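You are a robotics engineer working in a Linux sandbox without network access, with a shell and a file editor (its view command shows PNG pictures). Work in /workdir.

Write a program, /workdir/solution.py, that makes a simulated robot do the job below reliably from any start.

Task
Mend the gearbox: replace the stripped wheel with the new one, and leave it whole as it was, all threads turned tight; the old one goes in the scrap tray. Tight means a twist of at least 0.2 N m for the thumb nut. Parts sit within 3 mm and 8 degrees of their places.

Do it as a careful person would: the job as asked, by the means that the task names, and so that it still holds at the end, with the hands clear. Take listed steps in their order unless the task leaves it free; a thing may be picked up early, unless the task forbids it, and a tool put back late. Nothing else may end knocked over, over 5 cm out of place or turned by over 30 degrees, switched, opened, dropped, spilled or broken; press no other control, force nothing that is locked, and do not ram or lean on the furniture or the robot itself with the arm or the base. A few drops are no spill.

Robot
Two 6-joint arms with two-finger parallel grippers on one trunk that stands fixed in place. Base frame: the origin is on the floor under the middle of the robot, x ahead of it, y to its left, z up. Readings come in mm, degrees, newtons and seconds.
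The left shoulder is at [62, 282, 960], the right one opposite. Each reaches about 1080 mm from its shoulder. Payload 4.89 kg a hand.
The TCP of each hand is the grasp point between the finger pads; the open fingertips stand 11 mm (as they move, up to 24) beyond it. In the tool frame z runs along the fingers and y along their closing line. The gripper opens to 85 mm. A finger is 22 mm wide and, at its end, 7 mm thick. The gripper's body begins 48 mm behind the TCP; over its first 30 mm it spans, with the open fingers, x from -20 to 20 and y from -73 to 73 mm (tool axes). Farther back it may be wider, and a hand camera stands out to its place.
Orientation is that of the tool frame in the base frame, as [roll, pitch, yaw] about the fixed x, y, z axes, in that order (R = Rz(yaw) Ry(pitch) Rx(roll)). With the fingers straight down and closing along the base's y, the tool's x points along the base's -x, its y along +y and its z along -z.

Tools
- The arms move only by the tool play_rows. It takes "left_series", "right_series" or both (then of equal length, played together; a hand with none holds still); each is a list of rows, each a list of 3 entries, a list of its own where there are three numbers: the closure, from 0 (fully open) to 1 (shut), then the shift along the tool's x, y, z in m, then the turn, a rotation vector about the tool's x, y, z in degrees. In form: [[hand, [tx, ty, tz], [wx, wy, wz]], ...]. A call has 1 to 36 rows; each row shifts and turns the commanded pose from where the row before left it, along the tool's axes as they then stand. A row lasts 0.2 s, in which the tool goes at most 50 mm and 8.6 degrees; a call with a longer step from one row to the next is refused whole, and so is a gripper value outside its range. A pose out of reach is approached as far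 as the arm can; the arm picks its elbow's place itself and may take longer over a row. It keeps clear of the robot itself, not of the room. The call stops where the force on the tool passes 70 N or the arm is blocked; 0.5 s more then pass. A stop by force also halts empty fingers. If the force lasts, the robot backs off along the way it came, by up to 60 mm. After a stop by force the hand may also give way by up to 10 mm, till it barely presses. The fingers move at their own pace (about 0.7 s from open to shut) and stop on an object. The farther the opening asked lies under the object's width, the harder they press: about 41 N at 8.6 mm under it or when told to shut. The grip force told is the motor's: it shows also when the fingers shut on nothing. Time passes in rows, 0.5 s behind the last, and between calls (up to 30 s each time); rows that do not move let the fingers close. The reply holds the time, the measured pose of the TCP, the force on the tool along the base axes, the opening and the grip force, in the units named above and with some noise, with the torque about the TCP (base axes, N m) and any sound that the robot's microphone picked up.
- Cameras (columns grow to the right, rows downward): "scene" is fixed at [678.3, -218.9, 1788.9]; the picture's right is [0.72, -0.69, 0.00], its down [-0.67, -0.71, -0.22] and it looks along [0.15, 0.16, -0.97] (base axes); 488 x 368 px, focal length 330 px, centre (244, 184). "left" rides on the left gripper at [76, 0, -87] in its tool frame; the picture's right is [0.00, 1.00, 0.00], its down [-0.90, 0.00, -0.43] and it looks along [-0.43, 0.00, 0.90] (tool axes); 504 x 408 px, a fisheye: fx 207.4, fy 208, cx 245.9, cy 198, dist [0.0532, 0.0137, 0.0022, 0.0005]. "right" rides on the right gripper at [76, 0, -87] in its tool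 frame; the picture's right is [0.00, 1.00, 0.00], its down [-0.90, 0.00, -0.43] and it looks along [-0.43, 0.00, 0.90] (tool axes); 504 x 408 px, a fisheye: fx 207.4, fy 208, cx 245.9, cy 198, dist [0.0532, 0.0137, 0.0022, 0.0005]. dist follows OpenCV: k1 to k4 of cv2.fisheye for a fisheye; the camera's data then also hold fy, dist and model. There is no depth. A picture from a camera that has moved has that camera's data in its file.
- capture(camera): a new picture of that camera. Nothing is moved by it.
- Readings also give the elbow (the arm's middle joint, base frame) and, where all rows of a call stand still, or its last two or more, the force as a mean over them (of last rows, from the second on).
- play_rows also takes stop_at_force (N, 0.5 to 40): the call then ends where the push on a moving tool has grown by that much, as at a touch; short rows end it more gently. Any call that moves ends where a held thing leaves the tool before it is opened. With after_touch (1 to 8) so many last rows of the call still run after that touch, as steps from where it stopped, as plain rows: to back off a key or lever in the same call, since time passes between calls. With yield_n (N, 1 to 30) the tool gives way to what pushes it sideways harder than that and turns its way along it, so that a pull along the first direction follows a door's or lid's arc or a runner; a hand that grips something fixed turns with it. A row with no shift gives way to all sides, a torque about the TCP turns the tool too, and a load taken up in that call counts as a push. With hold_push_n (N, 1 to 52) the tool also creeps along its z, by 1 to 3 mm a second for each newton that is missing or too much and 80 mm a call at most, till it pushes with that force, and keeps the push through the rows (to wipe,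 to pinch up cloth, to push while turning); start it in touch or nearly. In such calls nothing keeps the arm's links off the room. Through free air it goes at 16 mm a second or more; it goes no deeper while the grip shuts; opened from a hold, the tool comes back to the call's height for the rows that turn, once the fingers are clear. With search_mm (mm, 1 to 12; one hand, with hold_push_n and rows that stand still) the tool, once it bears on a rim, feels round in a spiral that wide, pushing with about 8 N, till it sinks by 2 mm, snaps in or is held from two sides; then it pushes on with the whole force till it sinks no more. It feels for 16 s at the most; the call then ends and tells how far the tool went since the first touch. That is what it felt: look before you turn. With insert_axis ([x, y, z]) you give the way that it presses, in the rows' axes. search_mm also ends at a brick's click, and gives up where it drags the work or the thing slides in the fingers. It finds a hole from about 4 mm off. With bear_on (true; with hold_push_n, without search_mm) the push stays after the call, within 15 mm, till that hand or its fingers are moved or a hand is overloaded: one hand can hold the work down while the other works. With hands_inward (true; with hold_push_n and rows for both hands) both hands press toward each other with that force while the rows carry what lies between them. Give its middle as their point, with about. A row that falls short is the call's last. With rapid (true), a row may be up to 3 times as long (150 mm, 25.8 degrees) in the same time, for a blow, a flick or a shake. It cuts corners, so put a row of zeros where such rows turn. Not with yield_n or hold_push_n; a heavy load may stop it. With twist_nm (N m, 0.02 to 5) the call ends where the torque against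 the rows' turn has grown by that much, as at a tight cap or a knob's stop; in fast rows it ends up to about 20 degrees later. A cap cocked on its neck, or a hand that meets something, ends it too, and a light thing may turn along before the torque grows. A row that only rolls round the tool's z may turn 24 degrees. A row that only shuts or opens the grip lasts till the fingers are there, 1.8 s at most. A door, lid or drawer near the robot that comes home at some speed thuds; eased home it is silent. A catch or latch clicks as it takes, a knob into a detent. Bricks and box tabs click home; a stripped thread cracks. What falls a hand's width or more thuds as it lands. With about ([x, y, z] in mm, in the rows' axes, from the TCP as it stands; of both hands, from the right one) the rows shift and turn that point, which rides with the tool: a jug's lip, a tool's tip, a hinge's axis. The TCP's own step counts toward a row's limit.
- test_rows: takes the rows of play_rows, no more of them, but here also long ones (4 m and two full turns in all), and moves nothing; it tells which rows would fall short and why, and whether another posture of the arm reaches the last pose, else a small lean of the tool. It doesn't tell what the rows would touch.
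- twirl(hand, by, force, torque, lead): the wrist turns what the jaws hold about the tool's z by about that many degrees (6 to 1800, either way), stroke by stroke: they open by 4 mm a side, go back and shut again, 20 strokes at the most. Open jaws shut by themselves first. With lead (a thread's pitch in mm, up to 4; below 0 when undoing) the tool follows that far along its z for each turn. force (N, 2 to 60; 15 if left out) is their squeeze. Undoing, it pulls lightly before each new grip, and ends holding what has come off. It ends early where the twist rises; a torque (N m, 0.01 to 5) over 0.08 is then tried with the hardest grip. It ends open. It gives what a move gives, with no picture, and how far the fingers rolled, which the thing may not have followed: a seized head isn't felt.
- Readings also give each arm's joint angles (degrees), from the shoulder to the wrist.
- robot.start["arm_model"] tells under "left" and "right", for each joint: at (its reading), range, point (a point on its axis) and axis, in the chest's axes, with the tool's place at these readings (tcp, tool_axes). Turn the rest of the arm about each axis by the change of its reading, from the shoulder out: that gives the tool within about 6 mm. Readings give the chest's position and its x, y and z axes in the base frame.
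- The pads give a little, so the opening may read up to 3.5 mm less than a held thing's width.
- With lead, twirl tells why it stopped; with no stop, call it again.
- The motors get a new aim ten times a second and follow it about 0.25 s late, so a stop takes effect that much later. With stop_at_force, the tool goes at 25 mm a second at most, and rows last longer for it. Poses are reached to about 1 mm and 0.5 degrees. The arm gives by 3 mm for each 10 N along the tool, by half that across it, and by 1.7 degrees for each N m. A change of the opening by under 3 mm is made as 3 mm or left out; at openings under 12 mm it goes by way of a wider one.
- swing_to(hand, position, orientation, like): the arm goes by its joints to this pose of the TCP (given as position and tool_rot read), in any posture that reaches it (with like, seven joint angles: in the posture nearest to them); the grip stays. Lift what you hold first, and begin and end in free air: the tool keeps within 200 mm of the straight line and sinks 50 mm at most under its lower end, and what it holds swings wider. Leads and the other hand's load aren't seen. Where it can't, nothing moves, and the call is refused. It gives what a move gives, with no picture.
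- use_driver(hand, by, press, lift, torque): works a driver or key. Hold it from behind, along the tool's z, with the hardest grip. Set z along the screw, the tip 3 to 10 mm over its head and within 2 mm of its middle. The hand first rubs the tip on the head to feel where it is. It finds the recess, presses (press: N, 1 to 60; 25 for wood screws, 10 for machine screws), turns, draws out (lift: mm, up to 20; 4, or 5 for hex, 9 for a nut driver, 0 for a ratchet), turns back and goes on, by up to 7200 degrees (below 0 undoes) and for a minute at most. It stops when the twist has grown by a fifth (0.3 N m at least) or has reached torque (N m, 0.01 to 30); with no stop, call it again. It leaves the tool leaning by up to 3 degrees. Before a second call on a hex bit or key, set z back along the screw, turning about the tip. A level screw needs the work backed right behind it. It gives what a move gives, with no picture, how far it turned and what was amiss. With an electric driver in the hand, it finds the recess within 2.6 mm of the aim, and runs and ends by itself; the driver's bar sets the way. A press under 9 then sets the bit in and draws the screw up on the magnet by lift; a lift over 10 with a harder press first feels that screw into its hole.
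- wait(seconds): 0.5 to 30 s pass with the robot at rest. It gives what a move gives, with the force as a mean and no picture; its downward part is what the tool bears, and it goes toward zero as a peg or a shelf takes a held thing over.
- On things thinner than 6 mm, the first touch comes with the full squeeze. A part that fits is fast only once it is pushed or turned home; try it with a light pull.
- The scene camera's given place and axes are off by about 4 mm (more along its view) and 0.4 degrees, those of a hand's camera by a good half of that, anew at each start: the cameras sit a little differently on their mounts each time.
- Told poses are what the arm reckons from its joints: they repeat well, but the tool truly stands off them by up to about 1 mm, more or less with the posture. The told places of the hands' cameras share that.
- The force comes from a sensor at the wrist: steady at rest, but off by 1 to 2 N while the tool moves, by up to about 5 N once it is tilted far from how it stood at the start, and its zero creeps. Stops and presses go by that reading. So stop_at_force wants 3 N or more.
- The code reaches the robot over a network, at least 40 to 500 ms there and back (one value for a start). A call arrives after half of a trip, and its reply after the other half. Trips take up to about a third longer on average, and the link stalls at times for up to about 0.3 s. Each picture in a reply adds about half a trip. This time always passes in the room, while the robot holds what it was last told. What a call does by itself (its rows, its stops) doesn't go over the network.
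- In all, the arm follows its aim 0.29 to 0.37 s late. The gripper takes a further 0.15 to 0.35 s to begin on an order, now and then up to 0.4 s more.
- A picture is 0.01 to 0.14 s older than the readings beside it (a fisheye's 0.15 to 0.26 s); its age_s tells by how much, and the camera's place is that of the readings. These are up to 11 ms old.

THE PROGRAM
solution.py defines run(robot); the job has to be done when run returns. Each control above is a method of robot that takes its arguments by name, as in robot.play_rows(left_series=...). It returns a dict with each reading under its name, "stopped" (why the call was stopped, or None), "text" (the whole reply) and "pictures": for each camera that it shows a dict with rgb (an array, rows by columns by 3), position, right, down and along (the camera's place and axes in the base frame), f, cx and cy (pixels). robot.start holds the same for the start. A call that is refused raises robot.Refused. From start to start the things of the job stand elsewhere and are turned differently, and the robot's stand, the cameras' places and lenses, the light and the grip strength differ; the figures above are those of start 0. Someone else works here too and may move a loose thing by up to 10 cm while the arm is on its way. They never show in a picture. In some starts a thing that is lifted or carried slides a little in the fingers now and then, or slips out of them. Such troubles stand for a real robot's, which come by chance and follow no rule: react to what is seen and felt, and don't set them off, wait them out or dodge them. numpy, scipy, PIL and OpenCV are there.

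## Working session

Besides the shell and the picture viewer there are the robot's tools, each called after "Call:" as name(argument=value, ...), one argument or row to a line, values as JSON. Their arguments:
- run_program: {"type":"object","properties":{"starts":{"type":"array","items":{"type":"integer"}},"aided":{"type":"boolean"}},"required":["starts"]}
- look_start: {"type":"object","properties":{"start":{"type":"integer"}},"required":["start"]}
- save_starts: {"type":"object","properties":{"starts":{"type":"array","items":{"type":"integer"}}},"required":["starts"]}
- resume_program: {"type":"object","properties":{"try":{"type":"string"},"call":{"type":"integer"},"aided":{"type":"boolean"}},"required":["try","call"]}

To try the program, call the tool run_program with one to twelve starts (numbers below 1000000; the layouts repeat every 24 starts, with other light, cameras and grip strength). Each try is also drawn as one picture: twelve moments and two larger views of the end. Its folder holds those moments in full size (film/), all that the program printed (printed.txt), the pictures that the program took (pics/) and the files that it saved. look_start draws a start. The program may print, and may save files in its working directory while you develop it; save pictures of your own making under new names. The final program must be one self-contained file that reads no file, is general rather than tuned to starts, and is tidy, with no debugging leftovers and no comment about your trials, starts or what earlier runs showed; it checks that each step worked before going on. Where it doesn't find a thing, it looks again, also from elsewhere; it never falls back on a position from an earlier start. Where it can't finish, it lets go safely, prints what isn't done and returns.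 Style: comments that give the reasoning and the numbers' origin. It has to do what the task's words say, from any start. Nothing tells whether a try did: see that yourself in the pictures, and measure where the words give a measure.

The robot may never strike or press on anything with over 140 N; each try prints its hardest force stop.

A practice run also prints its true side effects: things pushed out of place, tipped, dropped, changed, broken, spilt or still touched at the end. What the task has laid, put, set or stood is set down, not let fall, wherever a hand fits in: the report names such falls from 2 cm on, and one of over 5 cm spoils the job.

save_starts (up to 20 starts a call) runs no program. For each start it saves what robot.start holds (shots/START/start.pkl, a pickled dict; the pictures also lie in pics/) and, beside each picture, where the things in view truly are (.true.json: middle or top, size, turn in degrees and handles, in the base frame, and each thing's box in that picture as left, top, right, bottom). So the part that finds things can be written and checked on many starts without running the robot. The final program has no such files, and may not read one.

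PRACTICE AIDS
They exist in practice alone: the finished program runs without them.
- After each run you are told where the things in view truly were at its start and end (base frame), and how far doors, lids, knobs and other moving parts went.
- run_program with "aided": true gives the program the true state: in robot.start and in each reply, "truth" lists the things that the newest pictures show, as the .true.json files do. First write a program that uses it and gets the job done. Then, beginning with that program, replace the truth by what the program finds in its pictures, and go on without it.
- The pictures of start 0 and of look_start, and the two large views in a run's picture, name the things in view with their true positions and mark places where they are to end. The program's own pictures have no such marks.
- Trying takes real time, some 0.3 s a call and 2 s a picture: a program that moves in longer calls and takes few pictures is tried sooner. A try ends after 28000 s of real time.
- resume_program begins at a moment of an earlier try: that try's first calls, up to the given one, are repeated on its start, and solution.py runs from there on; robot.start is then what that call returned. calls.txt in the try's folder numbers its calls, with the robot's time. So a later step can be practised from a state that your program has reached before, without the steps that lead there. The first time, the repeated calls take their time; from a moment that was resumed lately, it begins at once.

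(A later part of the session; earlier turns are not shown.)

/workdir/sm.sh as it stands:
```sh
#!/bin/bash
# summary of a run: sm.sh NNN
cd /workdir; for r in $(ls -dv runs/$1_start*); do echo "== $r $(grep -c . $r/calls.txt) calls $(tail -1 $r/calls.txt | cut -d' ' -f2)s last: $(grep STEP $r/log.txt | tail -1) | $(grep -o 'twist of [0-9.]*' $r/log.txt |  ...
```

Call:
run_program(
  starts=[3,0,1,2,4,6],
  aided=true,
)

```text
start 3: the program ran to its end; ended at 1228 s after 658 calls; force stops 0; side effects: none; picture: runs/017_start3/film.png
truly, at the start (base frame, mm): gear housing middle [743.0, 36.0, 765.0], turned -53.0 degrees; worm shaft middle [781.0, 29.0, 758.0], turned -53.0 degrees; new wheel middle [814.0, 197.0, 763.0], turned -70.0 degrees; bronze bush middle [732.0, 28.0, 777.0], turned -53.0 degrees; gear cover middle [743.0, 36.0, 781.0], turned -53.0 degrees; thumb nut middle [676.0, 42.0, 784.0], turned -53.0 degrees; thumb nut middle [730.0, -29.0, 784.0], turned -53.0 degrees; thumb nut middle [782.0, 66.0, 784.0], turned -53.0 degrees; stripped wheel middle [732.0, 28.0, 766.0], turned -53.0 degrees; scrap tray top [936.0, -16.0, 744.0], turned 101.0 degrees
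truly, at the end (base frame, mm): gear housing middle [741.0, 37.0, 765.0], turned -53.0 degrees; worm shaft middle [780.0, 30.0, 758.0], turned -53.0 degrees; new wheel middle [731.0, 29.0, 766.0], turned -136.0 degrees; bronze bush middle [731.0, 28.0, 777.0], turned -53.0 degrees; gear cover middle [741.0, 36.0, 781.0], turned -53.0 degrees; thumb nut middle [675.0, 43.0, 784.0], turned 87.0 degrees; thumb nut middle [728.0, -28.0, 784.0], turned 74.0 degrees; thumb nut middle [781.0, 67.0, 784.0], turned 59.0 degrees; stripped wheel middle [935.0, -16.0, 767.0], turned -53.0 degrees; scrap tray top [936.0, -16.0, 744.0], turned 101.0 degrees

start 0: the program ran to its end; ended at 765 s after 420 calls; force stops 0; side effects: none; picture: runs/017_start0/film.png
truly, at the start (base frame, mm): gear housing middle [841.0, 78.0, 765.0], turned -33.0 degrees; worm shaft middle [880.0, 84.0, 758.0], turned -33.0 degrees; new wheel middle [888.0, 280.0, 763.0], turned -167.0 degrees; gear cover middle [841.0, 78.0, 781.0], turned -33.0 degrees; thumb nut middle [777.0, 61.0, 784.0], turned -33.0 degrees; thumb nut middle [851.0, 12.0, 784.0], turned -33.0 degrees; thumb nut middle [868.0, 119.0, 784.0], turned -33.0 degrees; stripped wheel middle [834.0, 66.0, 766.0], turned -33.0 degrees; scrap tray top [702.0, -194.0, 744.0], turned -96.0 degrees; scrap tray middle [702.0, -194.0, 755.0], turned -96.0 degrees
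truly, at the end (base frame, mm): gear housing middle [845.0, 84.0, 765.0], turned -32.0 degrees; worm shaft middle [884.0, 91.0, 758.0], turned -32.0 degrees; new wheel middle [838.0, 73.0, 766.0], turned 148.0 degrees; bronze bush middle [743.0, -21.0, 750.0], turned 26.0 degrees; gear cover middle [714.0, 295.0, 750.0], turned -32.0 degrees; thumb nut middle [705.0, 60.0, 747.0], turned 115.0 degrees; thumb nut middle [719.0, 146.0, 747.0], turned 125.0 degrees; thumb nut middle [785.0, 211.0, 747.0], turned 124.0 degrees; stripped wheel middle [703.0, -193.0, 767.0], turned -33.0 degrees; scrap tray top [702.0, -194.0, 744.0], turned -96.0 degrees; scrap tray middle [702.0, -194.0, 755.0], turned -96.0 degrees; leaflet middle [1191.0, -104.0, 873.0], turned -85.0 degrees

start 1: the program ran to its end; ended at 484 s after 241 calls; force stops 0; side effects: gear bush is still touched; picture: runs/017_start1/film.png
truly, at the start (base frame, mm): gear housing middle [832.0, -48.0, 765.0], turned -111.0 degrees; worm shaft middle [846.0, -85.0, 758.0], turned -111.0 degrees; new wheel middle [936.0, 90.0, 763.0], turned -53.0 degrees; bronze bush middle [819.0, -43.0, 777.0], turned -111.0 degrees; gear cover middle [832.0, -48.0, 781.0], turned -111.0 degrees; thumb nut middle [801.0, 11.0, 784.0], turned -111.0 degrees; thumb nut middle [770.0, -72.0, 784.0], turned -111.0 degrees; thumb nut middle [878.0, -65.0, 784.0], turned -111.0 degrees; stripped wheel middle [819.0, -43.0, 766.0], turned -111.0 degrees; scrap tray top [849.0, -339.0, 744.0], turned -72.0 degrees; scrap tray middle [849.0, -339.0, 755.0], turned -72.0 degrees
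truly, at the end (base frame, mm): gear housing middle [831.0, -49.0, 765.0], turned -110.0 degrees; worm shaft middle [846.0, -85.0, 758.0], turned -110.0 degrees; new wheel middle [936.0, 90.0, 763.0], turned -53.0 degrees; bronze bush middle [440.0, -370.0, 1038.0], turned -127.0 degrees; gear cover middle [853.0, -560.0, 750.0], turned -110.0 degrees; thumb nut middle [775.0, 81.0, 747.0], turned 46.0 degrees; thumb nut middle [776.0, -475.0, 747.0], turned 9.0 degrees; thumb nut middle [921.0, -475.0, 747.0], turned 14.0 degrees; stripped wheel middle [818.0, -44.0, 766.0], turned -110.0 degrees; scrap tray top [849.0, -339.0, 744.0], turned -72.0 degrees

start 2: the program ran to its end; ended at 1635 s after 774 calls; force stops 0; side effects: none; picture: runs/017_start2/film.png
truly, at the start (base frame, mm): gear housing middle [771.0, 29.0, 765.0], turned -133.0 degrees; worm shaft middle [770.0, -11.0, 758.0], turned -133.0 degrees; new wheel middle [826.0, 238.0, 763.0], turned -167.0 degrees; bronze bush middle [761.0, 38.0, 777.0], turned -133.0 degrees; gear cover middle [771.0, 29.0, 781.0], turned -133.0 degrees; thumb nut middle [765.0, 95.0, 784.0], turned -133.0 degrees; thumb nut middle [704.0, 31.0, 784.0], turned -133.0 degrees; thumb nut middle [806.0, -5.0, 784.0], turned -133.0 degrees; stripped wheel middle [761.0, 38.0, 766.0], turned -133.0 degrees; scrap tray top [870.0, -195.0, 744.0], turned -96.0 degrees; scrap tray middle [870.0, -195.0, 755.0], turned -96.0 degrees
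truly, at the end (base frame, mm): gear housing middle [768.0, 28.0, 765.0], turned -134.0 degrees; worm shaft middle [767.0, -12.0, 758.0], turned -134.0 degrees; new wheel middle [759.0, 37.0, 766.0], turned 129.0 degrees; bronze bush middle [759.0, 37.0, 777.0], turned -132.0 degrees; gear cover middle [769.0, 28.0, 781.0], turned -134.0 degrees; thumb nut middle [762.0, 94.0, 784.0], turned -9.0 degrees; thumb nut middle [702.0, 31.0, 784.0], turned -1.0 degrees; thumb nut middle [804.0, -6.0, 784.0], turned -22.0 degrees; stripped wheel middle [870.0, -197.0, 767.0], turned -130.0 degrees; scrap tray top [870.0, -195.0, 744.0], turned -96.0 degrees

start 4: the program ran to its end; ended at 1357 s after 593 calls; force stops 0; side effects: none; picture: runs/017_start4/film.png
truly, at the start (base frame, mm): gear housing middle [746.0, 26.0, 765.0], turned -138.0 degrees; worm shaft middle [742.0, -14.0, 758.0], turned -138.0 degrees; new wheel middle [932.0, 128.0, 763.0], turned 50.0 degrees; bronze bush middle [737.0, 36.0, 777.0], turned -138.0 degrees; gear cover middle [746.0, 26.0, 781.0], turned -138.0 degrees; thumb nut middle [746.0, 92.0, 784.0], turned -138.0 degrees; thumb nut middle [680.0, 33.0, 784.0], turned -138.0 degrees; thumb nut middle [779.0, -11.0, 784.0], turned -138.0 degrees; stripped wheel middle [737.0, 36.0, 766.0], turned -138.0 degrees; scrap tray top [952.0, -248.0, 744.0], turned -124.0 degrees
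truly, at the end (base frame, mm): gear housing middle [744.0, 27.0, 765.0], turned -138.0 degrees; worm shaft middle [740.0, -12.0, 758.0], turned -138.0 degrees; new wheel middle [735.0, 37.0, 766.0], turned 41.0 degrees; bronze bush middle [735.0, 37.0, 777.0], turned -138.0 degrees; gear cover middle [744.0, 28.0, 781.0], turned -138.0 degrees; thumb nut middle [743.0, 93.0, 784.0], turned -7.0 degrees; thumb nut middle [678.0, 35.0, 784.0], turned 3.0 degrees; thumb nut middle [777.0, -10.0, 784.0], turned -20.0 degrees; stripped wheel middle [951.0, -250.0, 767.0], turned -138.0 degrees; scrap tray top [952.0, -248.0, 744.0], turned -124.0 degrees

start 6: the program ran to its end; ended at 1382 s after 642 calls; force stops 0; side effects: none; picture: runs/017_start6/film.png
truly, at the start (base frame, mm): gear housing middle [846.0, -46.0, 765.0], turned -24.0 degrees; worm shaft middle [884.0, -34.0, 758.0], turned -24.0 degrees; new wheel middle [924.0, 155.0, 763.0], turned 99.0 degrees; bronze bush middle [841.0, -58.0, 777.0], turned -24.0 degrees; gear cover middle [846.0, -46.0, 781.0], turned -24.0 degrees; thumb nut middle [786.0, -73.0, 784.0], turned -24.0 degrees; thumb nut middle [866.0, -109.0, 784.0], turned -24.0 degrees; thumb nut middle [866.0, -1.0, 784.0], turned -24.0 degrees; stripped wheel middle [841.0, -58.0, 766.0], turned -24.0 degrees; scrap tray top [719.0, -342.0, 744.0], turned -71.0 degrees; scrap tray middle [719.0, -342.0, 755.0], turned -71.0 degrees
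truly, at the end (base frame, mm): gear housing middle [835.0, -49.0, 765.0], turned -24.0 degrees; worm shaft middle [873.0, -37.0, 758.0], turned -24.0 degrees; new wheel middle [830.0, -61.0, 766.0], turned 155.0 degrees; bronze bush middle [830.0, -61.0, 777.0], turned -25.0 degrees; gear cover middle [836.0, -49.0, 781.0], turned -25.0 degrees; thumb nut middle [774.0, -76.0, 784.0], turned 97.0 degrees; thumb nut middle [854.0, -112.0, 784.0], turned 112.0 degrees; thumb nut middle [855.0, -4.0, 784.0], turned 108.0 degrees; stripped wheel middle [719.0, -342.0, 767.0], turned -45.0 degrees; scrap tray top [719.0, -342.0, 744.0], turned -71.0 degrees; scrap tray middle [719.0, -342.0, 755.0], turned -71.0 degrees
```

```bash
cd /workdir; ./sm.sh 017; grep -h HELD runs/017*/log.txt | tr -s ' ' | tr '\n' ';' | sed 's/ HELD //g' | cut -c1-2500
```

```text
== runs/017_start0 420 calls 764.7s last: STEP put on the bush | 
<run_path>.Unfinished: the bush does not go into its place
== runs/017_start1 241 calls 484.0s last: STEP take off the bush | 
  park484 raised Unfinished('there is no free place for the bush')
<run_path>.Unfinished: there is no free place for the bush
== runs/017_start2 774 calls 1634.9s last: STEP leave the gearbox where it stood | 0.32 0.32 0.37 
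== runs/017_start3 658 calls 1228.4s last: STEP leave the gearbox where it stood | 0.33 0.29 0.32 
  grasp906 raised Slipped('thumb nut')
  recover 906 #476 nut 3
== runs/017_start4 593 calls 1356.9s last: STEP leave the gearbox where it stood | 0.38 0.34 0.32 
== runs/017_start6 642 calls 1382.0s last: STEP leave the gearbox where it stood | 0.34 0.29 0.31 
   !1276 #588 test_rows left hand would fall short: row 14, 15, 16 (row 14: the arm would meet the other arm; short by 31.0 mm and 3.0 degrees; another posture of the arm reaches the last pose)
  steady 1276 #588 False [766.09 -78.34 817.32] l [ 440.9  369.8 1061.3] y-0.2 l0.0 F[ 1.1 -1.  -0.9] T0.00 gap85.2
[0.21 2.58 0. 0.25];[ 1.55 -0.05 0. 0.05];[ 0.74 -0.25 0. -0.01];[-1.25 1.87 0. 0. ];[-0.78 1.86 0. 0. ];[-1.34 1.82 0. 0. ];[-1.15 1.93 0. 0. ];[-1.05 2.17 0. 0. ];[-0.96 1.73 0. 0. ];[1.55 1.7 0. 0.3 ];[-0.79 0.19 0. 4.2 ];[-0.02 0.27 0. 0. ];[ 0.6 -0.22 0. 0.02];[-0.75 0.24 0. 0. ];[1.22 0.69 0. 0. ];[-1.03 0.53 0. 0. ];[0.45 1.15 0. 0. ];[-0.07 0.95 0. 0. ];[0.22 0.29 0. 0. ];[-2.07 1.48 0. 0.14];[0.28 0.56 0. 0.09];[ 0.31 -0.02 0. 0. ];[-1.58 0.43 0. -4.96];[ 0.27 0.47 0. -0.09];[ 0.36 -0.51 0. 0. ];[ 0.5 -0.08 0. 0. ];[-0.1 -0.21 0. 0. ];[0.13 0.2 0. 0.07];[0.02 0.45 0. 0. ];[-0.27 0.27 0. 0.17];[0.07 0.41 0. 0. ];[0.06 0.04 0. 0. ];[-0.6 0.31 0. 0. ];[0.03 0.1 0. 0.03];[-0.26 -0.09 0. 0. ];[-0.11 0.14 0. 0.23];[-0.14 -0.02 0. 0. ];[-0.55 0.57 0. 0. ];[-0.5 0.48 0. 0. ];
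```

```bash
cd /workdir && wc -l src/*.py && cat build.sh sm.sh && cat src/a_head.py src/b_shapes.py
```

```text
   59 src/a_head.py
  145 src/b_shapes.py
  222 src/c_vision.py
  255 src/d_hand.py
  818 src/e_job.py
   74 src/z_dev.py
 1573 total
#!/bin/bash
cd /workdir; cat src/[a-y]_*.py > clean.py
if [ "$1" = final ]; then cp clean.py solution.py; else cat clean.py $1 src/z_dev.py > solution.py; fi; python3 -m py_compile solution.py
#!/bin/bash
# summary of a run: sm.sh NNN
cd /workdir; for r in $(ls -dv runs/$1_start*); do echo "== $r $(grep -c . $r/calls.txt) calls $(tail -1 $r/calls.txt | cut -d' ' -f2)s last: $(grep STEP $r/log.txt | tail -1) | $(grep -o 'twist of [0-9.]*' $r/log.txt | cut -d' ' -f3 | tr '\n' ' ')"; grep -v '^\.\.\.' $r/log.txt | grep -A1 'SLIP' | grep -v '^--' | cut -c1-200;  grep -v '^\.\.\.' $r/log.txt | grep '^   !\|raised\|Error\|^<run\|recover\|False$\|steady.*False\|Not done\|not done' | grep -v 'every row' | cut -c1-200 | head -${2:-8}; done
"""Replace the stripped wheel of the awning gearbox.

The leaflet on the table builds the box as: housing, worm, wheel, bronze bush, cover, three
thumb nuts. One hand (the worker) undoes that down to the wheel and builds it up again; the
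other (the helper) steadies the loose housing while a nut is broken free or tightened, and
carries a wheel where the worker does not reach.

Units are mm, degrees, N and N m. A pose of a part is (x, y, z of its underside, yaw).
"""
import itertools

import cv2
import numpy as np
from scipy import ndimage
from scipy.optimize import least_squares
from scipy.spatial.transform import Rotation


class Unfinished(Exception):
    """A step cannot be done; the text says which."""


class Slipped(Exception):
    """The part that was being carried has left the fingers."""


def turn(degrees):
    """Rotation about the vertical."""
    c, s = np.cos(np.radians(degrees)), np.sin(np.radians(degrees))
    return np.array([[c, -s, 0.0], [s, c, 0.0], [0.0, 0.0, 1.0]])


def heading(degrees):
    """Level unit vector."""
    return turn(degrees)[:, 0]


def bearing(vector):
    return np.degrees(np.arctan2(vector[1], vector[0]))


def wrap(degrees, period=360.0):
    return (degrees + period / 2) % period - period / 2


def apart(a, b):
    """Distance as seen from above."""
    return np.hypot(a[0] - b[0], a[1] - b[1])


def place(pose, points):
    """Points given in a part's own frame, in the base frame."""
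    return np.asarray(points, float) @ turn(pose[3]).T + pose[:3]


def at_height(point, z):
    return np.array([point[0], point[1], z], float)


# ---------------------------------------------------------------------------------------------
# The parts. Sizes are measured in close pictures and by the opening of the gripping fingers.
# The gearbox's frame has its origin on the wheel's axis, the worm on its +y side and the
# worm's eye on its +x side.
# ---------------------------------------------------------------------------------------------

TABLE = 740.0           # a common bench height; only the first looks rest on it, then it is felt
HOUSING_TOP = 32.0      # the cover lies here
COVER_TOP = 37.0        # the nuts bear here
BOX_TOP = 52.0          # the nuts' tops, the highest thing on the table but the leaflet
STUD_TOP = 50.0
WHEEL_SEAT = 2.4        # the wheel's stub stands in a bore in the pocket's floor
WHEEL_FACE = 23.6       # top of the toothed disc over the stub's end; the bush lies on it
WHEEL_TOP = 47.0
TEETH = 26
TRAY_FLOOR, TRAY_TOP = 4.0, 30.0
STUDS = np.array([[-44.0, -36.0, 0.0], [44.0, -36.0, 0.0], [0.0, 63.0, 0.0]])
BOX_MIDDLE = np.array([0.0, 13.5, 0.0])
BOX_HALF = np.array([56.0, 61.5])
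EYE = np.array([95.0, 40.0, 0.0])
PITCH = 1.0             # M6

# Mixes of red, green and blue, each being 1 on the bare table, that fall across an edge.
BRIGHT, RED, BLUE = (0.33, 0.33, 0.33), (1.0, 0.0, 0.0), (-0.3, 0.0, 1.0)
WARM, SCARLET = (1.5, 0.0, -1.5), (0.7, -0.7, 0.0)


def edge(points, normals, z, mix):
    """Rows of an edge model: point, level normal toward the darker side, colour mix."""
    n = len(points)
    return np.column_stack([points, np.full(n, z), normals, np.zeros(n), np.tile(mix, (n, 1))])


def circle(radius, z, mix, count=40, centre=(0.0, 0.0), hole=False):
    a = np.arange(count) * 2 * np.pi / count
    out = np.column_stack([np.cos(a), np.sin(a)])
    return edge(radius * out + centre[:2], -out if hole else out, z, mix)


def rectangle(half, z, mix, centre=(0.0, 0.0), corner=1.5, step=4.0, hole=False):
    """The four straight sides, without the corners."""
    sides = []
    for axis, sign in itertools.product((0, 1), (-1.0, 1.0)):
        length = half[1 - axis] - corner
        along = np.linspace(-length, length, int(2 * length / step) + 2)
        points, normals = np.zeros((len(along), 2)), np.zeros((len(along), 2))
        points[:, axis], points[:, 1 - axis] = sign * half[axis], along
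        normals[:, axis] = -sign if hole else sign
        sides.append(edge(points + centre[:2], normals, z, mix))
    return np.vstack(sides)


def cover_edges():
    outline = rectangle(BOX_HALF, 5.0, BLUE, BOX_MIDDLE, corner=14.0)
    # Seen at a slant, the nuts hide the outline beside them.
    to_stud = np.linalg.norm(outline[:, None, :2] - STUDS[:, :2], axis=2).min(axis=1)
    label = rectangle((35.0, 7.2), 5.0, RED, (0.0, 36.2))
    return np.vstack([outline[to_stud > 20.0], label])


def housing_edges():
    outline = rectangle(BOX_HALF, HOUSING_TOP, BRIGHT, BOX_MIDDLE, corner=14.0)
    pocket = circle(34.0, HOUSING_TOP, BRIGHT, 56, hole=True)
    slot = rectangle((35.5, 10.0), HOUSING_TOP, BRIGHT, (0.0, 40.4), hole=True)
    # The worm's slot cuts the outline and the pocket; only its far side is a clean edge.
    return np.vstack([outline[abs(outline[:, 1] - 41.0) > 10.0], pocket[pocket[:, 1] < 24.0],
                      slot[slot[:, 4] < 0]])


def wheel_edges(mix):
    """Tips, roots and flanks of the teeth, one of them on the x axis, and the square hole."""
    tooth = edge([[32.0, 0.0], [29.9, 1.6], [29.9, -1.6], [27.6, 3.35]],
                 [[1.0, 0.0], [0.35, 0.94], [0.35, -0.94], [0.99, 0.12]], WHEEL_FACE, mix)
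    turns = [turn(k * 360.0 / TEETH).T for k in range(TEETH)]
    teeth = [np.hstack([tooth[:, :3] @ t, tooth[:, 3:6] @ t, tooth[:, 6:]]) for t in turns]
    return np.vstack(teeth + [rectangle((5.2, 5.2), WHEEL_TOP, mix, step=0.7, hole=True)])


class Kind:
    """What is known of a kind of thing.

    edges: its edge model; symmetry: the turn after which it looks the same (0 if round);
    face: height of the face that shows most; radius, middle: the disc that this face fills;
    colour: which pixels can belong to it; width: between the pads when held;
    depth: from the TCP down to its underside when held; agreement: the share of its edges that
    must be found; stand_off: how much higher than usual to look at it from.
    """

    def __init__(self, name, edges, symmetry, face, radius, colour, width=None, depth=None,
                 middle=(0.0, 0.0, 0.0), agreement=0.6, stand_off=0.0):
        self.name, self.edges, self.symmetry = name, edges, symmetry
        self.face, self.radius, self.colour = face, radius, colour
        self.width, self.depth, self.middle = width, depth, np.array(middle)
        self.agreement, self.stand_off = agreement, stand_off


def lightness(c):
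    return c.mean(axis=-1)


def warmth(c):
    """Red against blue: -0.4 on the cover, 0 on the table, 0.3 and more on brass."""
    return (c[..., 0] - c[..., 2]) / (c[..., 0] + c[..., 2] + 0.1)


def is_table(c):
    """The hand's shadow halves the table's brightness; its sheen adds up to a half."""
    return (abs(warmth(c)) < 0.1) & (lightness(c) > 0.42) & (lightness(c) < 1.5)


def is_blue(c):
    return (warmth(c) < -0.12) & (c[..., 2] > 0.9)


def is_red(c):
    return (c[..., 0] > 2.2 * c[..., 1]) & (c[..., 0] > 0.9)


def is_white(c):
    return (lightness(c) > 1.55) & (abs(warmth(c)) < 0.15)


def is_brown(c):
    return (warmth(c) > 0.17) & ~is_red(c) & (c[..., 0] > 0.6)


def is_brass(c):
    """Brass and bronze glare white where they mirror the lamp."""
    return is_brown(c) | is_white(c)


# The depths put the fingertips, 23 to 24.5 mm past the TCP, 2 to 3 mm over what lies under the
# gripped part: the cover under a nut or the boss, the housing's top beside the bush or the hub.
NUT = Kind("thumb nut", circle(12.5, 15.0, RED), 0, 15.0, 12.5, is_brass, 24.7, 27.5)
BUSH = Kind("bush", np.vstack([circle(14.5, 21.0, RED), circle(11.4, 21.0, RED, hole=True)]),
            0, 21.0, 15.0, is_brass, 29.0, 32.5)
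COVER = Kind("cover", cover_edges(), 360, 5.0, 62.0, is_blue, 43.5, 30.5, BOX_MIDDLE)
NEW_WHEEL = Kind("new wheel", wheel_edges(BRIGHT), 180, WHEEL_FACE, 29.0, is_white, 22.0, 55.0)
OLD_WHEEL = Kind("stripped wheel", wheel_edges(WARM), 180, WHEEL_FACE, 29.0, is_brown, 22.0, 55.0,
                 agreement=0.35)
HOUSING = Kind("housing", housing_edges(), 360, HOUSING_TOP, 62.0, is_white, middle=BOX_MIDDLE)
TRAY = Kind("scrap tray", rectangle((75.0, 60.0), TRAY_TOP, SCARLET, corner=14.0, step=6.0),
            180, 20.0, 70.0, is_red, agreement=0.35, stand_off=70.0)
```

```bash
cd /workdir && cat src/c_vision.py
```

```text
# ---------------------------------------------------------------------------------------------
# Seeing
# ---------------------------------------------------------------------------------------------

def tip_length(gap):
    """How far the fingertips stand past the TCP: they swing on 57 mm links, from 11 mm open."""
    return np.sqrt(57.15 ** 2 - (gap / 2 - 5.4) ** 2) - 32.2


class View:
    """A picture with its camera. Colours are given relative to the table's, which takes out
    each camera's brightness and colour cast."""

    def __init__(self, picture, table, hand=None):
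        self.lens = picture
        self.told_at = np.array(picture["position"], float)
        self.told_axes = np.array([picture["right"], picture["down"], picture["along"]], float).T
        self.tool = (hand.at.copy(), hand.axes.copy(), hand.gap) if hand else None
        self.hidden = []        # discs (middle, radius) that hide what lies behind them
        self.mount(hand.mount if hand else np.zeros(6))
        self.image = cv2.GaussianBlur(picture["rgb"].astype(np.float32), (0, 0), 0.7)
        # Most of the working area in front of the robot is bare table in any picture.
        x, y = np.meshgrid(np.arange(660.0, 1040.0, 12.0), np.arange(-540.0, 541.0, 12.0))
        points = np.stack([x, y, np.full_like(x, table)], axis=-1)
        seen = self.sees(points) & self.steep(points)
        colours = self.colour(points)[seen] if seen.sum() > 30 else self.image.reshape(-1, 3)
        self.image /= np.maximum(np.median(colours, axis=0), 10.0)

    def mount(self, error):
        """Correct the told camera pose by a shift and a turn in the camera's own axes."""
        self.calibrated = error.any()
        self.at = self.told_at + self.told_axes @ error[:3]
        self.axes = self.told_axes @ Rotation.from_rotvec(error[3:], degrees=True).as_matrix()

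    def project(self, points):
        q = (points - self.at) @ self.axes
        lens = self.lens
        if lens.get("model") == "fisheye":
            r = np.hypot(q[..., 0], q[..., 1]) + 1e-9
            angle = np.arctan2(r, q[..., 2])
            scale = angle * np.polyval([*lens["dist"][::-1], 1.0], angle ** 2) / r
        else:
            scale = 1.0 / np.maximum(q[..., 2], 1e-3)
        return (lens["cx"] + lens["f"] * scale * q[..., 0],
                lens["cy"] + lens.get("fy", lens["f"]) * scale * q[..., 1])

    def colour(self, points):
        """Colours at a two-dimensional array of points."""
        u, v = self.project(points)
        return cv2.remap(self.image, u.astype(np.float32), v.astype(np.float32), cv2.INTER_LINEAR)

    def steep(self, points):
        """Within 63 degrees of straight down, where things do not hide much behind them."""
        ray = points - self.at
        return np.hypot(ray[..., 0], ray[..., 1]) < -2.0 * ray[..., 2]

    def sees(self, points):
        """In the picture, and not behind the camera's own gripper."""
        u, v = self.project(points)
        height, width = self.image.shape[:2]
        seen = (u > 2) & (u < width - 3) & (v > 2) & (v < height - 3)
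        for middle, radius in self.hidden:
            ray = points - self.at
            hit = self.at + ray * ((middle[2] - self.at[2]) / ray[..., 2:])
            seen &= np.linalg.norm(hit - middle, axis=-1) > radius
        if self.tool is None:
            return seen
        seen &= np.hypot(u - self.lens["cx"], v - self.lens["cy"]) < 0.47 * width
        tcp, axes, gap = self.tool
        eye, ray = (self.at - tcp) @ axes, (points - self.at) @ axes
        tip = tip_length(gap)
        # Where does the ray pass the fingers' front, middle and back? They are 22 mm wide,
        # their links spread behind the pads, and the body begins 48 mm behind the TCP.
        for x in (12.0, 0.0, -11.0):
            share = (x - eye[0]) / np.minimum(ray[..., 0], -1e-6)
            y, z = abs(eye[1] + share * ray[..., 1]), eye[2] + share * ray[..., 2]
            outer = gap / 2 + 14.0 + 1.2 * np.maximum(tip - 22.0 - z, 0.0)
            finger = (z < tip + 2.0) & (y > gap / 2 - 1.0) & (y < outer)
            seen &= ~((share < 1.0) & (finger | (z < -38.0)))
        return seen


def edge_marks(view, edges, pose, span):
    """Seek each model edge within span along its normal.

    Returns the rows that were found, the camera's rays to them, and how many were in sight.
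    """
    points, normals = place(pose, edges[:, :3]), edges[:, 3:6] @ turn(pose[3]).T
    seen = view.sees(points + normals) & view.sees(points - normals)
    edges, points, normals = edges[seen], points[seen], normals[seen]
    if len(edges) == 0:
        return edges, points, 0
    step = 0.2
    offsets = np.arange(-span - 1.0, span + 1.01, step)
    colours = view.colour(points[:, None] + offsets[:, None] * normals[:, None])
    profile = (colours * edges[:, None, 6:]).sum(axis=-1)
    fall = -ndimage.gaussian_filter1d(profile, 0.4 / step, axis=1, order=1, mode="nearest") / step
    # Of two edges alike, prefer the nearer one.
    peak = (fall * np.exp(-0.5 * (offsets / span) ** 2))[:, 2:-2].argmax(axis=1) + 2
    rows = np.arange(len(edges))
    for _ in range(3):
        peak = np.clip(peak + np.sign(fall[rows, peak + 1] - fall[rows, peak - 1]).astype(int)
                       * (np.maximum(fall[rows, peak + 1], fall[rows, peak - 1]) > fall[rows, peak]),
                       1, len(offsets) - 2)
    before, top, after = (fall[rows, peak + k] for k in (-1, 0, 1))
    found = (top > 0.08) & (top >= before) & (top >= after)     # grain stays under 0.05 a mm
    shift = offsets[peak] + step * 0.5 * (after - before) / np.maximum(2 * top - before - after, 1e-6)
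    rays = (points + shift[:, None] * normals - view.at) @ view.axes
    return edges[found], rays[found], len(edges)


def misses(view, edges, rays, pose):
    """How far each marked edge lies off the model's, along its normal."""
    points, normals = place(pose, edges[:, :3]), edges[:, 3:6] @ turn(pose[3]).T
    rays = rays @ view.axes.T
    hits = view.at + rays * ((points[:, 2] - view.at[2]) / rays[:, 2])[:, None]
    return ((hits - points) * normals).sum(axis=1)


def best_overlay(view, kind, guess, span, yaw_span):
    """Coarse pose: try the edge model on a grid of places and yaws round the guess."""
    step = 2.5 if kind.radius > 40 else 1.2
    edges = kind.edges[::2] if kind.radius > 40 else kind.edges
    count = int(np.ceil(span / step))
    shifts = step * np.array([(i, j, 0.0) for i in range(-count, count + 1)
                              for j in range(-count, count + 1)])
    yaw_span = min(yaw_span, kind.symmetry / 2)
    middle = place(guess, kind.middle)
    best, best_score = guess, -np.inf
    for yaw in guess[3] + np.linspace(-yaw_span, yaw_span, int(yaw_span / 1.25) + 1):
        origin = middle - turn(yaw) @ kind.middle
        points = place(np.append(origin, yaw), edges[:, :3]) + shifts[:, None]
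        reach = edges[:, 3:6] @ turn(yaw).T * 0.8 * step
        fall = ((view.colour(points - reach) - view.colour(points + reach)) * edges[:, 6:]).sum(axis=-1)
        scores = (np.tanh(fall / 0.6) * view.sees(points[len(shifts) // 2])).sum(axis=1)
        if scores.max() > best_score:
            best, best_score = np.append(origin + shifts[scores.argmax()], yaw), scores.max()
    return best


def fit(view, kind, guess, span=5.0, yaw_span=5.0):
    """Pose of a thing that lies level near the guess, and the share of its edges that agree."""
    pose = best_overlay(view, kind, np.array(guess, float), span, yaw_span)
    # A camera that is not calibrated may sit several mm off along its view, which scales what it shows.
    free = [0, 1] + [2] * (not view.calibrated) + [3] * (kind.symmetry > 0)
    for reach in (2.5, 1.5, 1.2):
        edges, rays, in_sight = edge_marks(view, kind.edges, pose, reach)
        if len(edges) < 12:
            return pose, 0.0

        def residuals(values):
            pose[free] = values
            return np.append(misses(view, edges, rays, pose), 0.25 * (pose[2] - guess[2]))

        lowest, highest = np.full(4, -np.inf), np.full(4, np.inf)
        lowest[2], highest[2] = guess[2] - 14.0, guess[2] + 14.0
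        pose[free] = least_squares(residuals, pose[free], bounds=(lowest[free], highest[free]),
                                   loss="soft_l1", f_scale=0.4).x
    agreeing = (abs(misses(view, edges, rays, pose)) < 0.9).sum()
    pose[2] = guess[2]
    return pose, agreeing / max(in_sight, 0.5 * len(kind.edges))


def fit_mount(views, kind, poses):
    """The hand camera's mounting error, from views of one thing taken at several yaws and
    heights: the error turns with the hand and the thing does not.

    Returns the error, the thing's pose and the median miss of the edges.
    """
    pose = np.mean(poses, axis=0)
    prior = np.array([3.0, 3.0, 3.0, 0.3, 0.3, 0.3])    # the told size of the error

    def residuals(values):
        pose[[0, 1, 3]] = values[6:]
        for view in views:
            view.mount(values[:6])
        return np.concatenate([misses(view, *mark, pose) for view, mark in zip(views, marks)]
                              + [0.5 * values[:6] / prior])

    values = np.concatenate([np.zeros(6), pose[[0, 1, 3]]])
    for reach in (3.0, 1.5):
        marks = [edge_marks(view, kind.edges, own, reach)[:2] for view, own in zip(views, poses)]
        values = least_squares(residuals, values, loss="soft_l1", f_scale=0.3).x
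        miss = np.median(abs(residuals(values)))
        poses = [pose] * len(views)
    return values[:6], pose, miss


# The table as seen from above, in cells of 2.5 mm: all that the arms can reach of it.
CELL = 2.5
GRID = np.stack(np.meshgrid(np.arange(520.0, 1180.0, CELL), np.arange(-700.0, 700.0, CELL),
                            indexing="ij"), axis=-1)


def from_above(view, z):
    points = np.dstack([GRID, np.full(GRID.shape[:2], z)])
    return view.colour(points), view.sees(points) & view.steep(points)


def blobs(view, kind, z):
    """Places where a disc of the kind's size and colour lies with bare table round it.

    The table round it tells a part from its picture on the leaflet. Returns (score, xy) pairs.
    """
    colours, seen = from_above(view, z + kind.face)
    count = int((kind.radius * 1.3 + 16.0) / CELL)
    r = CELL * np.hypot(*np.mgrid[-count:count + 1, -count:count + 1])

    def share(mask, where):
        kernel = where.astype(np.float32) / where.sum()
        return cv2.filter2D((mask & seen).astype(np.float32), -1, kernel)

    own = kind.colour(colours)
    rim = (r > kind.radius * 1.3 + 4.0) & (r <= count * CELL)
    inside = share(own, r < kind.radius)
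    round_it = share(seen, rim) + 1e-3
    score = inside * (1.0 - share(own, rim) / round_it) * share(is_table(colours), rim) / round_it
    score *= round_it > 0.4
    peaks = (score == ndimage.maximum_filter(score, int(2 * kind.radius / CELL))) & (score > 0.2)
    return [(score[i, j], GRID[i, j]) for i, j in np.argwhere(peaks)]
```

```bash
cd /workdir && cat src/d_hand.py
```

```text
# ---------------------------------------------------------------------------------------------
# Moving
# ---------------------------------------------------------------------------------------------

STILL = [0.0, 0.0, 0.0]
OPEN, SHUT = 85.0, 0.0
ROLL_ROW = 23.5         # a row that only rolls may turn 24 degrees
ROLL_LIMIT = 166.0      # the last joint ends at 175 degrees either way
# Upper arm and forearm add up to 817 mm (arm_model). At 800 the elbow is still bent by 23
# degrees, enough to move cleanly in every direction; a look may use nearly all of it.
WORK_STRETCH, FULL_STRETCH = 800.0, 807.0


def attitude(yaw, lean=0.0):
    """Tool axes: fingers down, closing across the heading `yaw`, the camera behind them, and
    the fingertips swung forward by `lean`. Leaning so keeps the pads upright."""
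    return turn(yaw) @ Rotation.from_euler("y", -lean, degrees=True).as_matrix() @ np.diag([-1.0, 1.0, -1.0])


def closure(gap):
    return float(np.clip(1.0 - gap / OPEN, 0.0, 1.0))


class Hand:
    """One arm with its gripper and camera."""

    def __init__(self, robot, side):
        self.robot, self.side = robot, side
        self.sign = 1.0 if side == "left" else -1.0
        self.base = np.add(robot.start["chest position"], robot.start["arm_model"][side]["point"][0])
        self.mount = np.zeros(6)
        self.load = None            # the kind of part held
        self.grip = None            # that part's origin in the tool's frame, and its yaw to the tool
        self.level_lean = 0.0       # the lean at which it hangs level
        self.read(robot.start)
        self.asked_gap = self.gap
        # Rows count from the commanded pose, which no reading tells, so it is followed here.
        self.aim_at, self.aim_axes = self.at.copy(), self.axes.copy()

    def read(self, reply):
        side = self.side
        self.at = np.array(reply[side + "_position"], float)
        self.axes = Rotation.from_euler("xyz", reply[side + "_tool_rot"], degrees=True).as_matrix()
        self.gap = reply[side + "_finger_gap"]
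        self.force = np.array(reply.get(side + "_mean force", reply[side + "_wrist_force"]), float)
        self.torque = np.array(reply[side + "_ft_torque"], float)
        self.joints = reply[side + "_joint angles"]
        # The first and the last joint tell which full turn the yaw is in.
        by_joints = self.sign * (self.joints[6] - self.joints[0])
        self.yaw = by_joints + wrap(bearing(self.axes[:, 1]) - 90.0 - by_joints)
        self.lean = np.degrees(np.arctan2(self.axes[:, 2] @ heading(self.yaw), -self.axes[2, 2]))

    # ----- reach -----

    def wrist(self, tcp, yaw, lean=0.0):
        """The three wrist joints' places and the heading of the arm's plane.

        From arm_model: the last joint lies 242 mm behind the TCP and 134 mm inward of the arm's
        plane; a link of 100 mm, square to the tool, leads to the joint before it.
        """
        along = attitude(yaw, lean)[:, 2]
        last = tcp - 242.0 * along
        offset = np.degrees(np.arcsin(min(134.0 / apart(last, self.base), 1.0)))
        plane = bearing(last - self.base) + self.sign * offset
        link = np.cross(along, heading(plane + 90.0))
        middle = last - 100.0 * link / np.linalg.norm(link)
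        return last, middle, middle + self.sign * 134.0 * heading(plane + 90.0), plane

    def stretch(self, tcp, yaw=0.0, lean=0.0):
        return np.linalg.norm(self.wrist(tcp, yaw, lean)[2] - self.base)

    def easy_yaw(self, tcp):
        """The yaw at which the last joint stands in the middle of its range."""
        return self.wrist(tcp, 0.0)[3]

    def kept_yaw(self, tcp):
        """The present yaw, or the nearest to it that the last joint allows at that place."""
        easy = self.easy_yaw(tcp)
        spare = ROLL_LIMIT - 16.0 - abs(self.lean)
        return float(np.clip(self.yaw, easy - spare, easy + spare))

    def reaches(self, tcp, yaw=None, lean=0.0, limit=WORK_STRETCH):
        easy = self.easy_yaw(tcp)
        yaw = easy if yaw is None else yaw
        return abs(yaw - easy) < ROLL_LIMIT - 0.5 * abs(lean) and self.stretch(tcp, yaw, lean) < limit

    def balls(self, tcp, yaw, lean, gap):
        """Hand and wrist as balls (x, y, z, radius); the first six are the fingers."""
        tip, half = tip_length(gap), gap / 2
        finger = [(0, s * y, z, r) for y, z, r in ((half + 3, tip - 10, 13), (half + 6, tip - 28, 14),
                                                   (half + 18, tip - 48, 19)) for s in (-1, 1)]
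        body = [(0, s * y, z, 22) for y, z in ((half + 30, -45), (45, -68)) for s in (-1, 1)]
        body += [(0, 0, z, r) for z, r in ((-75, 40), (-105, 42), (-140, 45), (-180, 48))]
        camera = [(76, 0, -92, 32), (55, 0, -120, 28)]
        own = np.array(finger + body + camera, float)
        own[:, :3] = tcp + own[:, :3] @ attitude(yaw, lean).T
        last, middle, first, _ = self.wrist(tcp, yaw, lean)
        joints = [last, last - 35.0 * attitude(yaw, lean)[:, 2], (last + middle) / 2, middle,
                  (middle + first) / 2, first]
        return np.vstack([own, [np.append(point, 60.0) for point in joints]])

    # ----- rows -----

    def rows_through(self, poses, gap):
        rows, at, axes = [], self.aim_at, self.aim_axes
        for next_at, next_axes in poses:
            rows.append([closure(gap), (axes.T @ (next_at - at) / 1000.0).tolist(),
                         Rotation.from_matrix(axes.T @ next_axes).as_rotvec(degrees=True).tolist()])
            at, axes = next_at, next_axes
        return rows

    def play(self, rows, **options):
        """Play rows; returns why they were stopped, or None."""
        for first in range(0, len(rows), 36):
            batch = rows[first:first + 36]
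            reply = self.robot.play_rows(**{self.side + "_series": batch}, **options)
            self.read(reply)
            for _, shift, roll in batch:
                self.aim_at = self.aim_at + self.aim_axes @ shift * 1000.0
                self.aim_axes = self.aim_axes @ Rotation.from_rotvec(roll, degrees=True).as_matrix()
            stopped = reply["stopped"] or ("out of reach" if "out of reach" in reply["text"] else None)
            self.follow_aim(stopped)
            # The pads give by up to 3.5 mm; fingers that have shut further hold nothing.
            if self.load and self.gap < self.load.width - 5.0:
                raise Slipped(self.load.name)
            if stopped:
                return stopped
        return None

    def can_follow(self, waypoints):
        """Would the arm get through these (tcp, yaw, lean), with the other arm where it is?"""
        starts = [(self.aim_at, self.yaw, self.lean), *waypoints]
        poses = [pose for start, end in zip(starts, waypoints) for pose in self.line(start, end)]
        rows = self.rows_through(poses[::-1][::len(poses) // 36 + 1][::-1], self.asked_gap)
        return "fall short" not in self.robot.test_rows(**{self.side + "_series": rows})["text"]

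    def follow_aim(self, stopped):
        """A stop puts the commanded pose where the tool got to. Otherwise a free tool stands
        within 0.7 mm of it, so the readings only nudge the reckoning; a loaded one stands
        off by up to 0.6 mm a newton."""
        error = self.at - self.aim_at
        twist = Rotation.from_matrix(self.aim_axes.T @ self.axes).as_rotvec(degrees=True)
        if stopped or np.linalg.norm(error) > 4.0 + 0.7 * np.linalg.norm(self.force):
            self.aim_at, self.aim_axes = self.at.copy(), self.axes.copy()
        elif np.linalg.norm(self.force) < 3.0:
            self.aim_at = self.at - np.clip(0.8 * error, -0.7, 0.7)
            rest = Rotation.from_rotvec(-np.clip(0.8 * twist, -0.3, 0.3), degrees=True)
            self.aim_axes = self.axes @ rest.as_matrix()

    def line(self, start, end, step=40.0):
        """Poses along a straight line between two (tcp, yaw, lean), one for each row."""
        (at, yaw, lean), (to, to_yaw, to_lean) = start, end
        turning = np.hypot(to_yaw - yaw, to_lean - lean)
        count = int(np.ceil(max(np.linalg.norm(to - at) / step, turning / 7.5, 1.0)))
        shares = np.arange(1, count + 1) / count
        if np.linalg.norm(to - at) > 50.0:      # ease in and out, for the sake of what is carried
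            shares = np.concatenate([[shares[0] / 3], shares[:-1], [1 - shares[0] / 3, 1.0]])
        return [(at + s * (to - at), attitude(yaw + s * (to_yaw - yaw), lean + s * (to_lean - lean)))
                for s in shares]

    def roll_rows(self, by, gap, sink=0.0, row=ROLL_ROW):
        """Rows that raise the yaw by `by` (the tool's z points down) while sinking along z."""
        count = int(np.ceil(abs(by) / row))
        return [[closure(gap), [0.0, 0.0, sink / count / 1000.0], [0.0, 0.0, -by / count]]] * count

    def move(self, to=None, yaw=None, lean=None, gap=None, step=40.0, rest=0, **options):
        """Go straight to a pose and stand for `rest` rows. Returns why it stopped, or None."""
        to = self.aim_at if to is None else np.array(to, float)
        yaw = self.yaw if yaw is None else yaw
        lean = round(self.lean / 5.0) * 5.0 if lean is None else lean     # leans go in fives
        lean = self.level_lean if self.load else lean
        self.asked_gap = self.asked_gap if gap is None else gap
        if abs(yaw - self.yaw) > 45.0 and abs(self.lean) < 2.0 and lean == 0.0:
            # Rolling on the spot is three times as fast; keep within the joint's range here.
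            easy = self.easy_yaw(self.at)
            by = np.clip(yaw, easy - ROLL_LIMIT, easy + ROLL_LIMIT) - self.yaw
            if abs(by) > 1.0:
                self.play(self.roll_rows(by, self.asked_gap))
        poses = self.line((self.aim_at, self.yaw, self.lean), (to, yaw, lean), step)
        rows = self.rows_through(poses, self.asked_gap) + [[closure(self.asked_gap), STILL, STILL]] * rest
        return self.play(rows, **options)

    def go(self, to=None, yaw=None, lean=None, gap=None, **options):
        """A move through free air, which has to arrive."""
        to = self.aim_at if to is None else np.array(to, float)
        for _ in range(2):
            stopped = self.move(to, yaw, lean, gap, **options)
            turned = yaw is None or abs(self.yaw - yaw) < 3.0
            if np.linalg.norm(self.at - to) < 4.0 and turned:
                return
            if stopped and "force" in stopped:
                break
            if stopped and (apart(self.at, to) > 6.0 or not turned):
                # Between two poses at the end of the reach the straight way may leave it.
                inward = 50.0 * heading(bearing(self.base - to))
                self.move(self.at + inward)
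                self.move(at_height(to + inward, max(to[2], self.at[2])), yaw, lean, gap)
        raise Unfinished(f"the {self.side} hand did not get to {np.round(to)} ({stopped})")

    def travel(self, to, yaw, lean, floor, gap=None, **options):
        """Up to the height `floor` if below it, across, then down."""
        to = np.array(to, float)
        yaw = self.kept_yaw(to) if yaw is None else yaw
        if self.at[2] < floor - 3.0:
            self.go(at_height(self.aim_at, floor), step=20.0)
        if to[2] < floor - 3.0:
            self.go(at_height(to, floor), yaw, lean, gap)
        self.go(to, yaw, lean, gap, **options)

    def align(self, to, yaw):
        """The joints move in steps worth about 1.2 mm at the tool, so correct by the reading."""
        self.move(to, yaw, step=10.0)
        for _ in range(3):
            error = at_height(to - self.at, 0.0)
            if np.linalg.norm(error) < 0.55 and abs(yaw - self.yaw) < 0.4:
                break
            self.move(self.aim_at + 0.7 * error, yaw)

    def feel_to(self, z, force=4.0, step=2.0, **options):
        """Go straight up or down to a height, but stop at a touch. True if it touched."""
        count = int(np.ceil(abs(z - self.aim_at[2]) / step)) + 1
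        shift = self.aim_axes.T @ [0.0, 0.0, (z - self.aim_at[2]) / count / 1000.0]
        rows = [[closure(self.asked_gap), shift.tolist(), STILL]] * count
        return self.play(rows, stop_at_force=force, **options) is not None

    def set_gap(self, gap):
        self.asked_gap = gap
        self.play([[closure(gap), STILL, STILL]] * 3)

    def settle(self):
        """Stand still and read the force as a mean."""
        self.read(self.robot.wait(seconds=0.5))
        return self

    def view(self, table):
        return View(self.robot.capture(camera=self.side)["pictures"][self.side], table, self)

    # ----- the held part -----

    def hold(self, kind, pose):
        self.load, self.level_lean = kind, round(self.lean / 5.0) * 5.0
        self.grip = self.axes.T @ (pose[:3] - self.at), pose[3] - self.yaw

    def held_pose(self):
        return np.append(self.at + self.axes @ self.grip[0], self.yaw + self.grip[1])

    def tcp_for(self, point, yaw):
        """Where the TCP has to be for the held part's origin to lie at a point."""
        return point[:3] - attitude(yaw, self.level_lean) @ self.grip[0]

    def release(self, gap):
        self.load = None
        self.set_gap(gap)
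```

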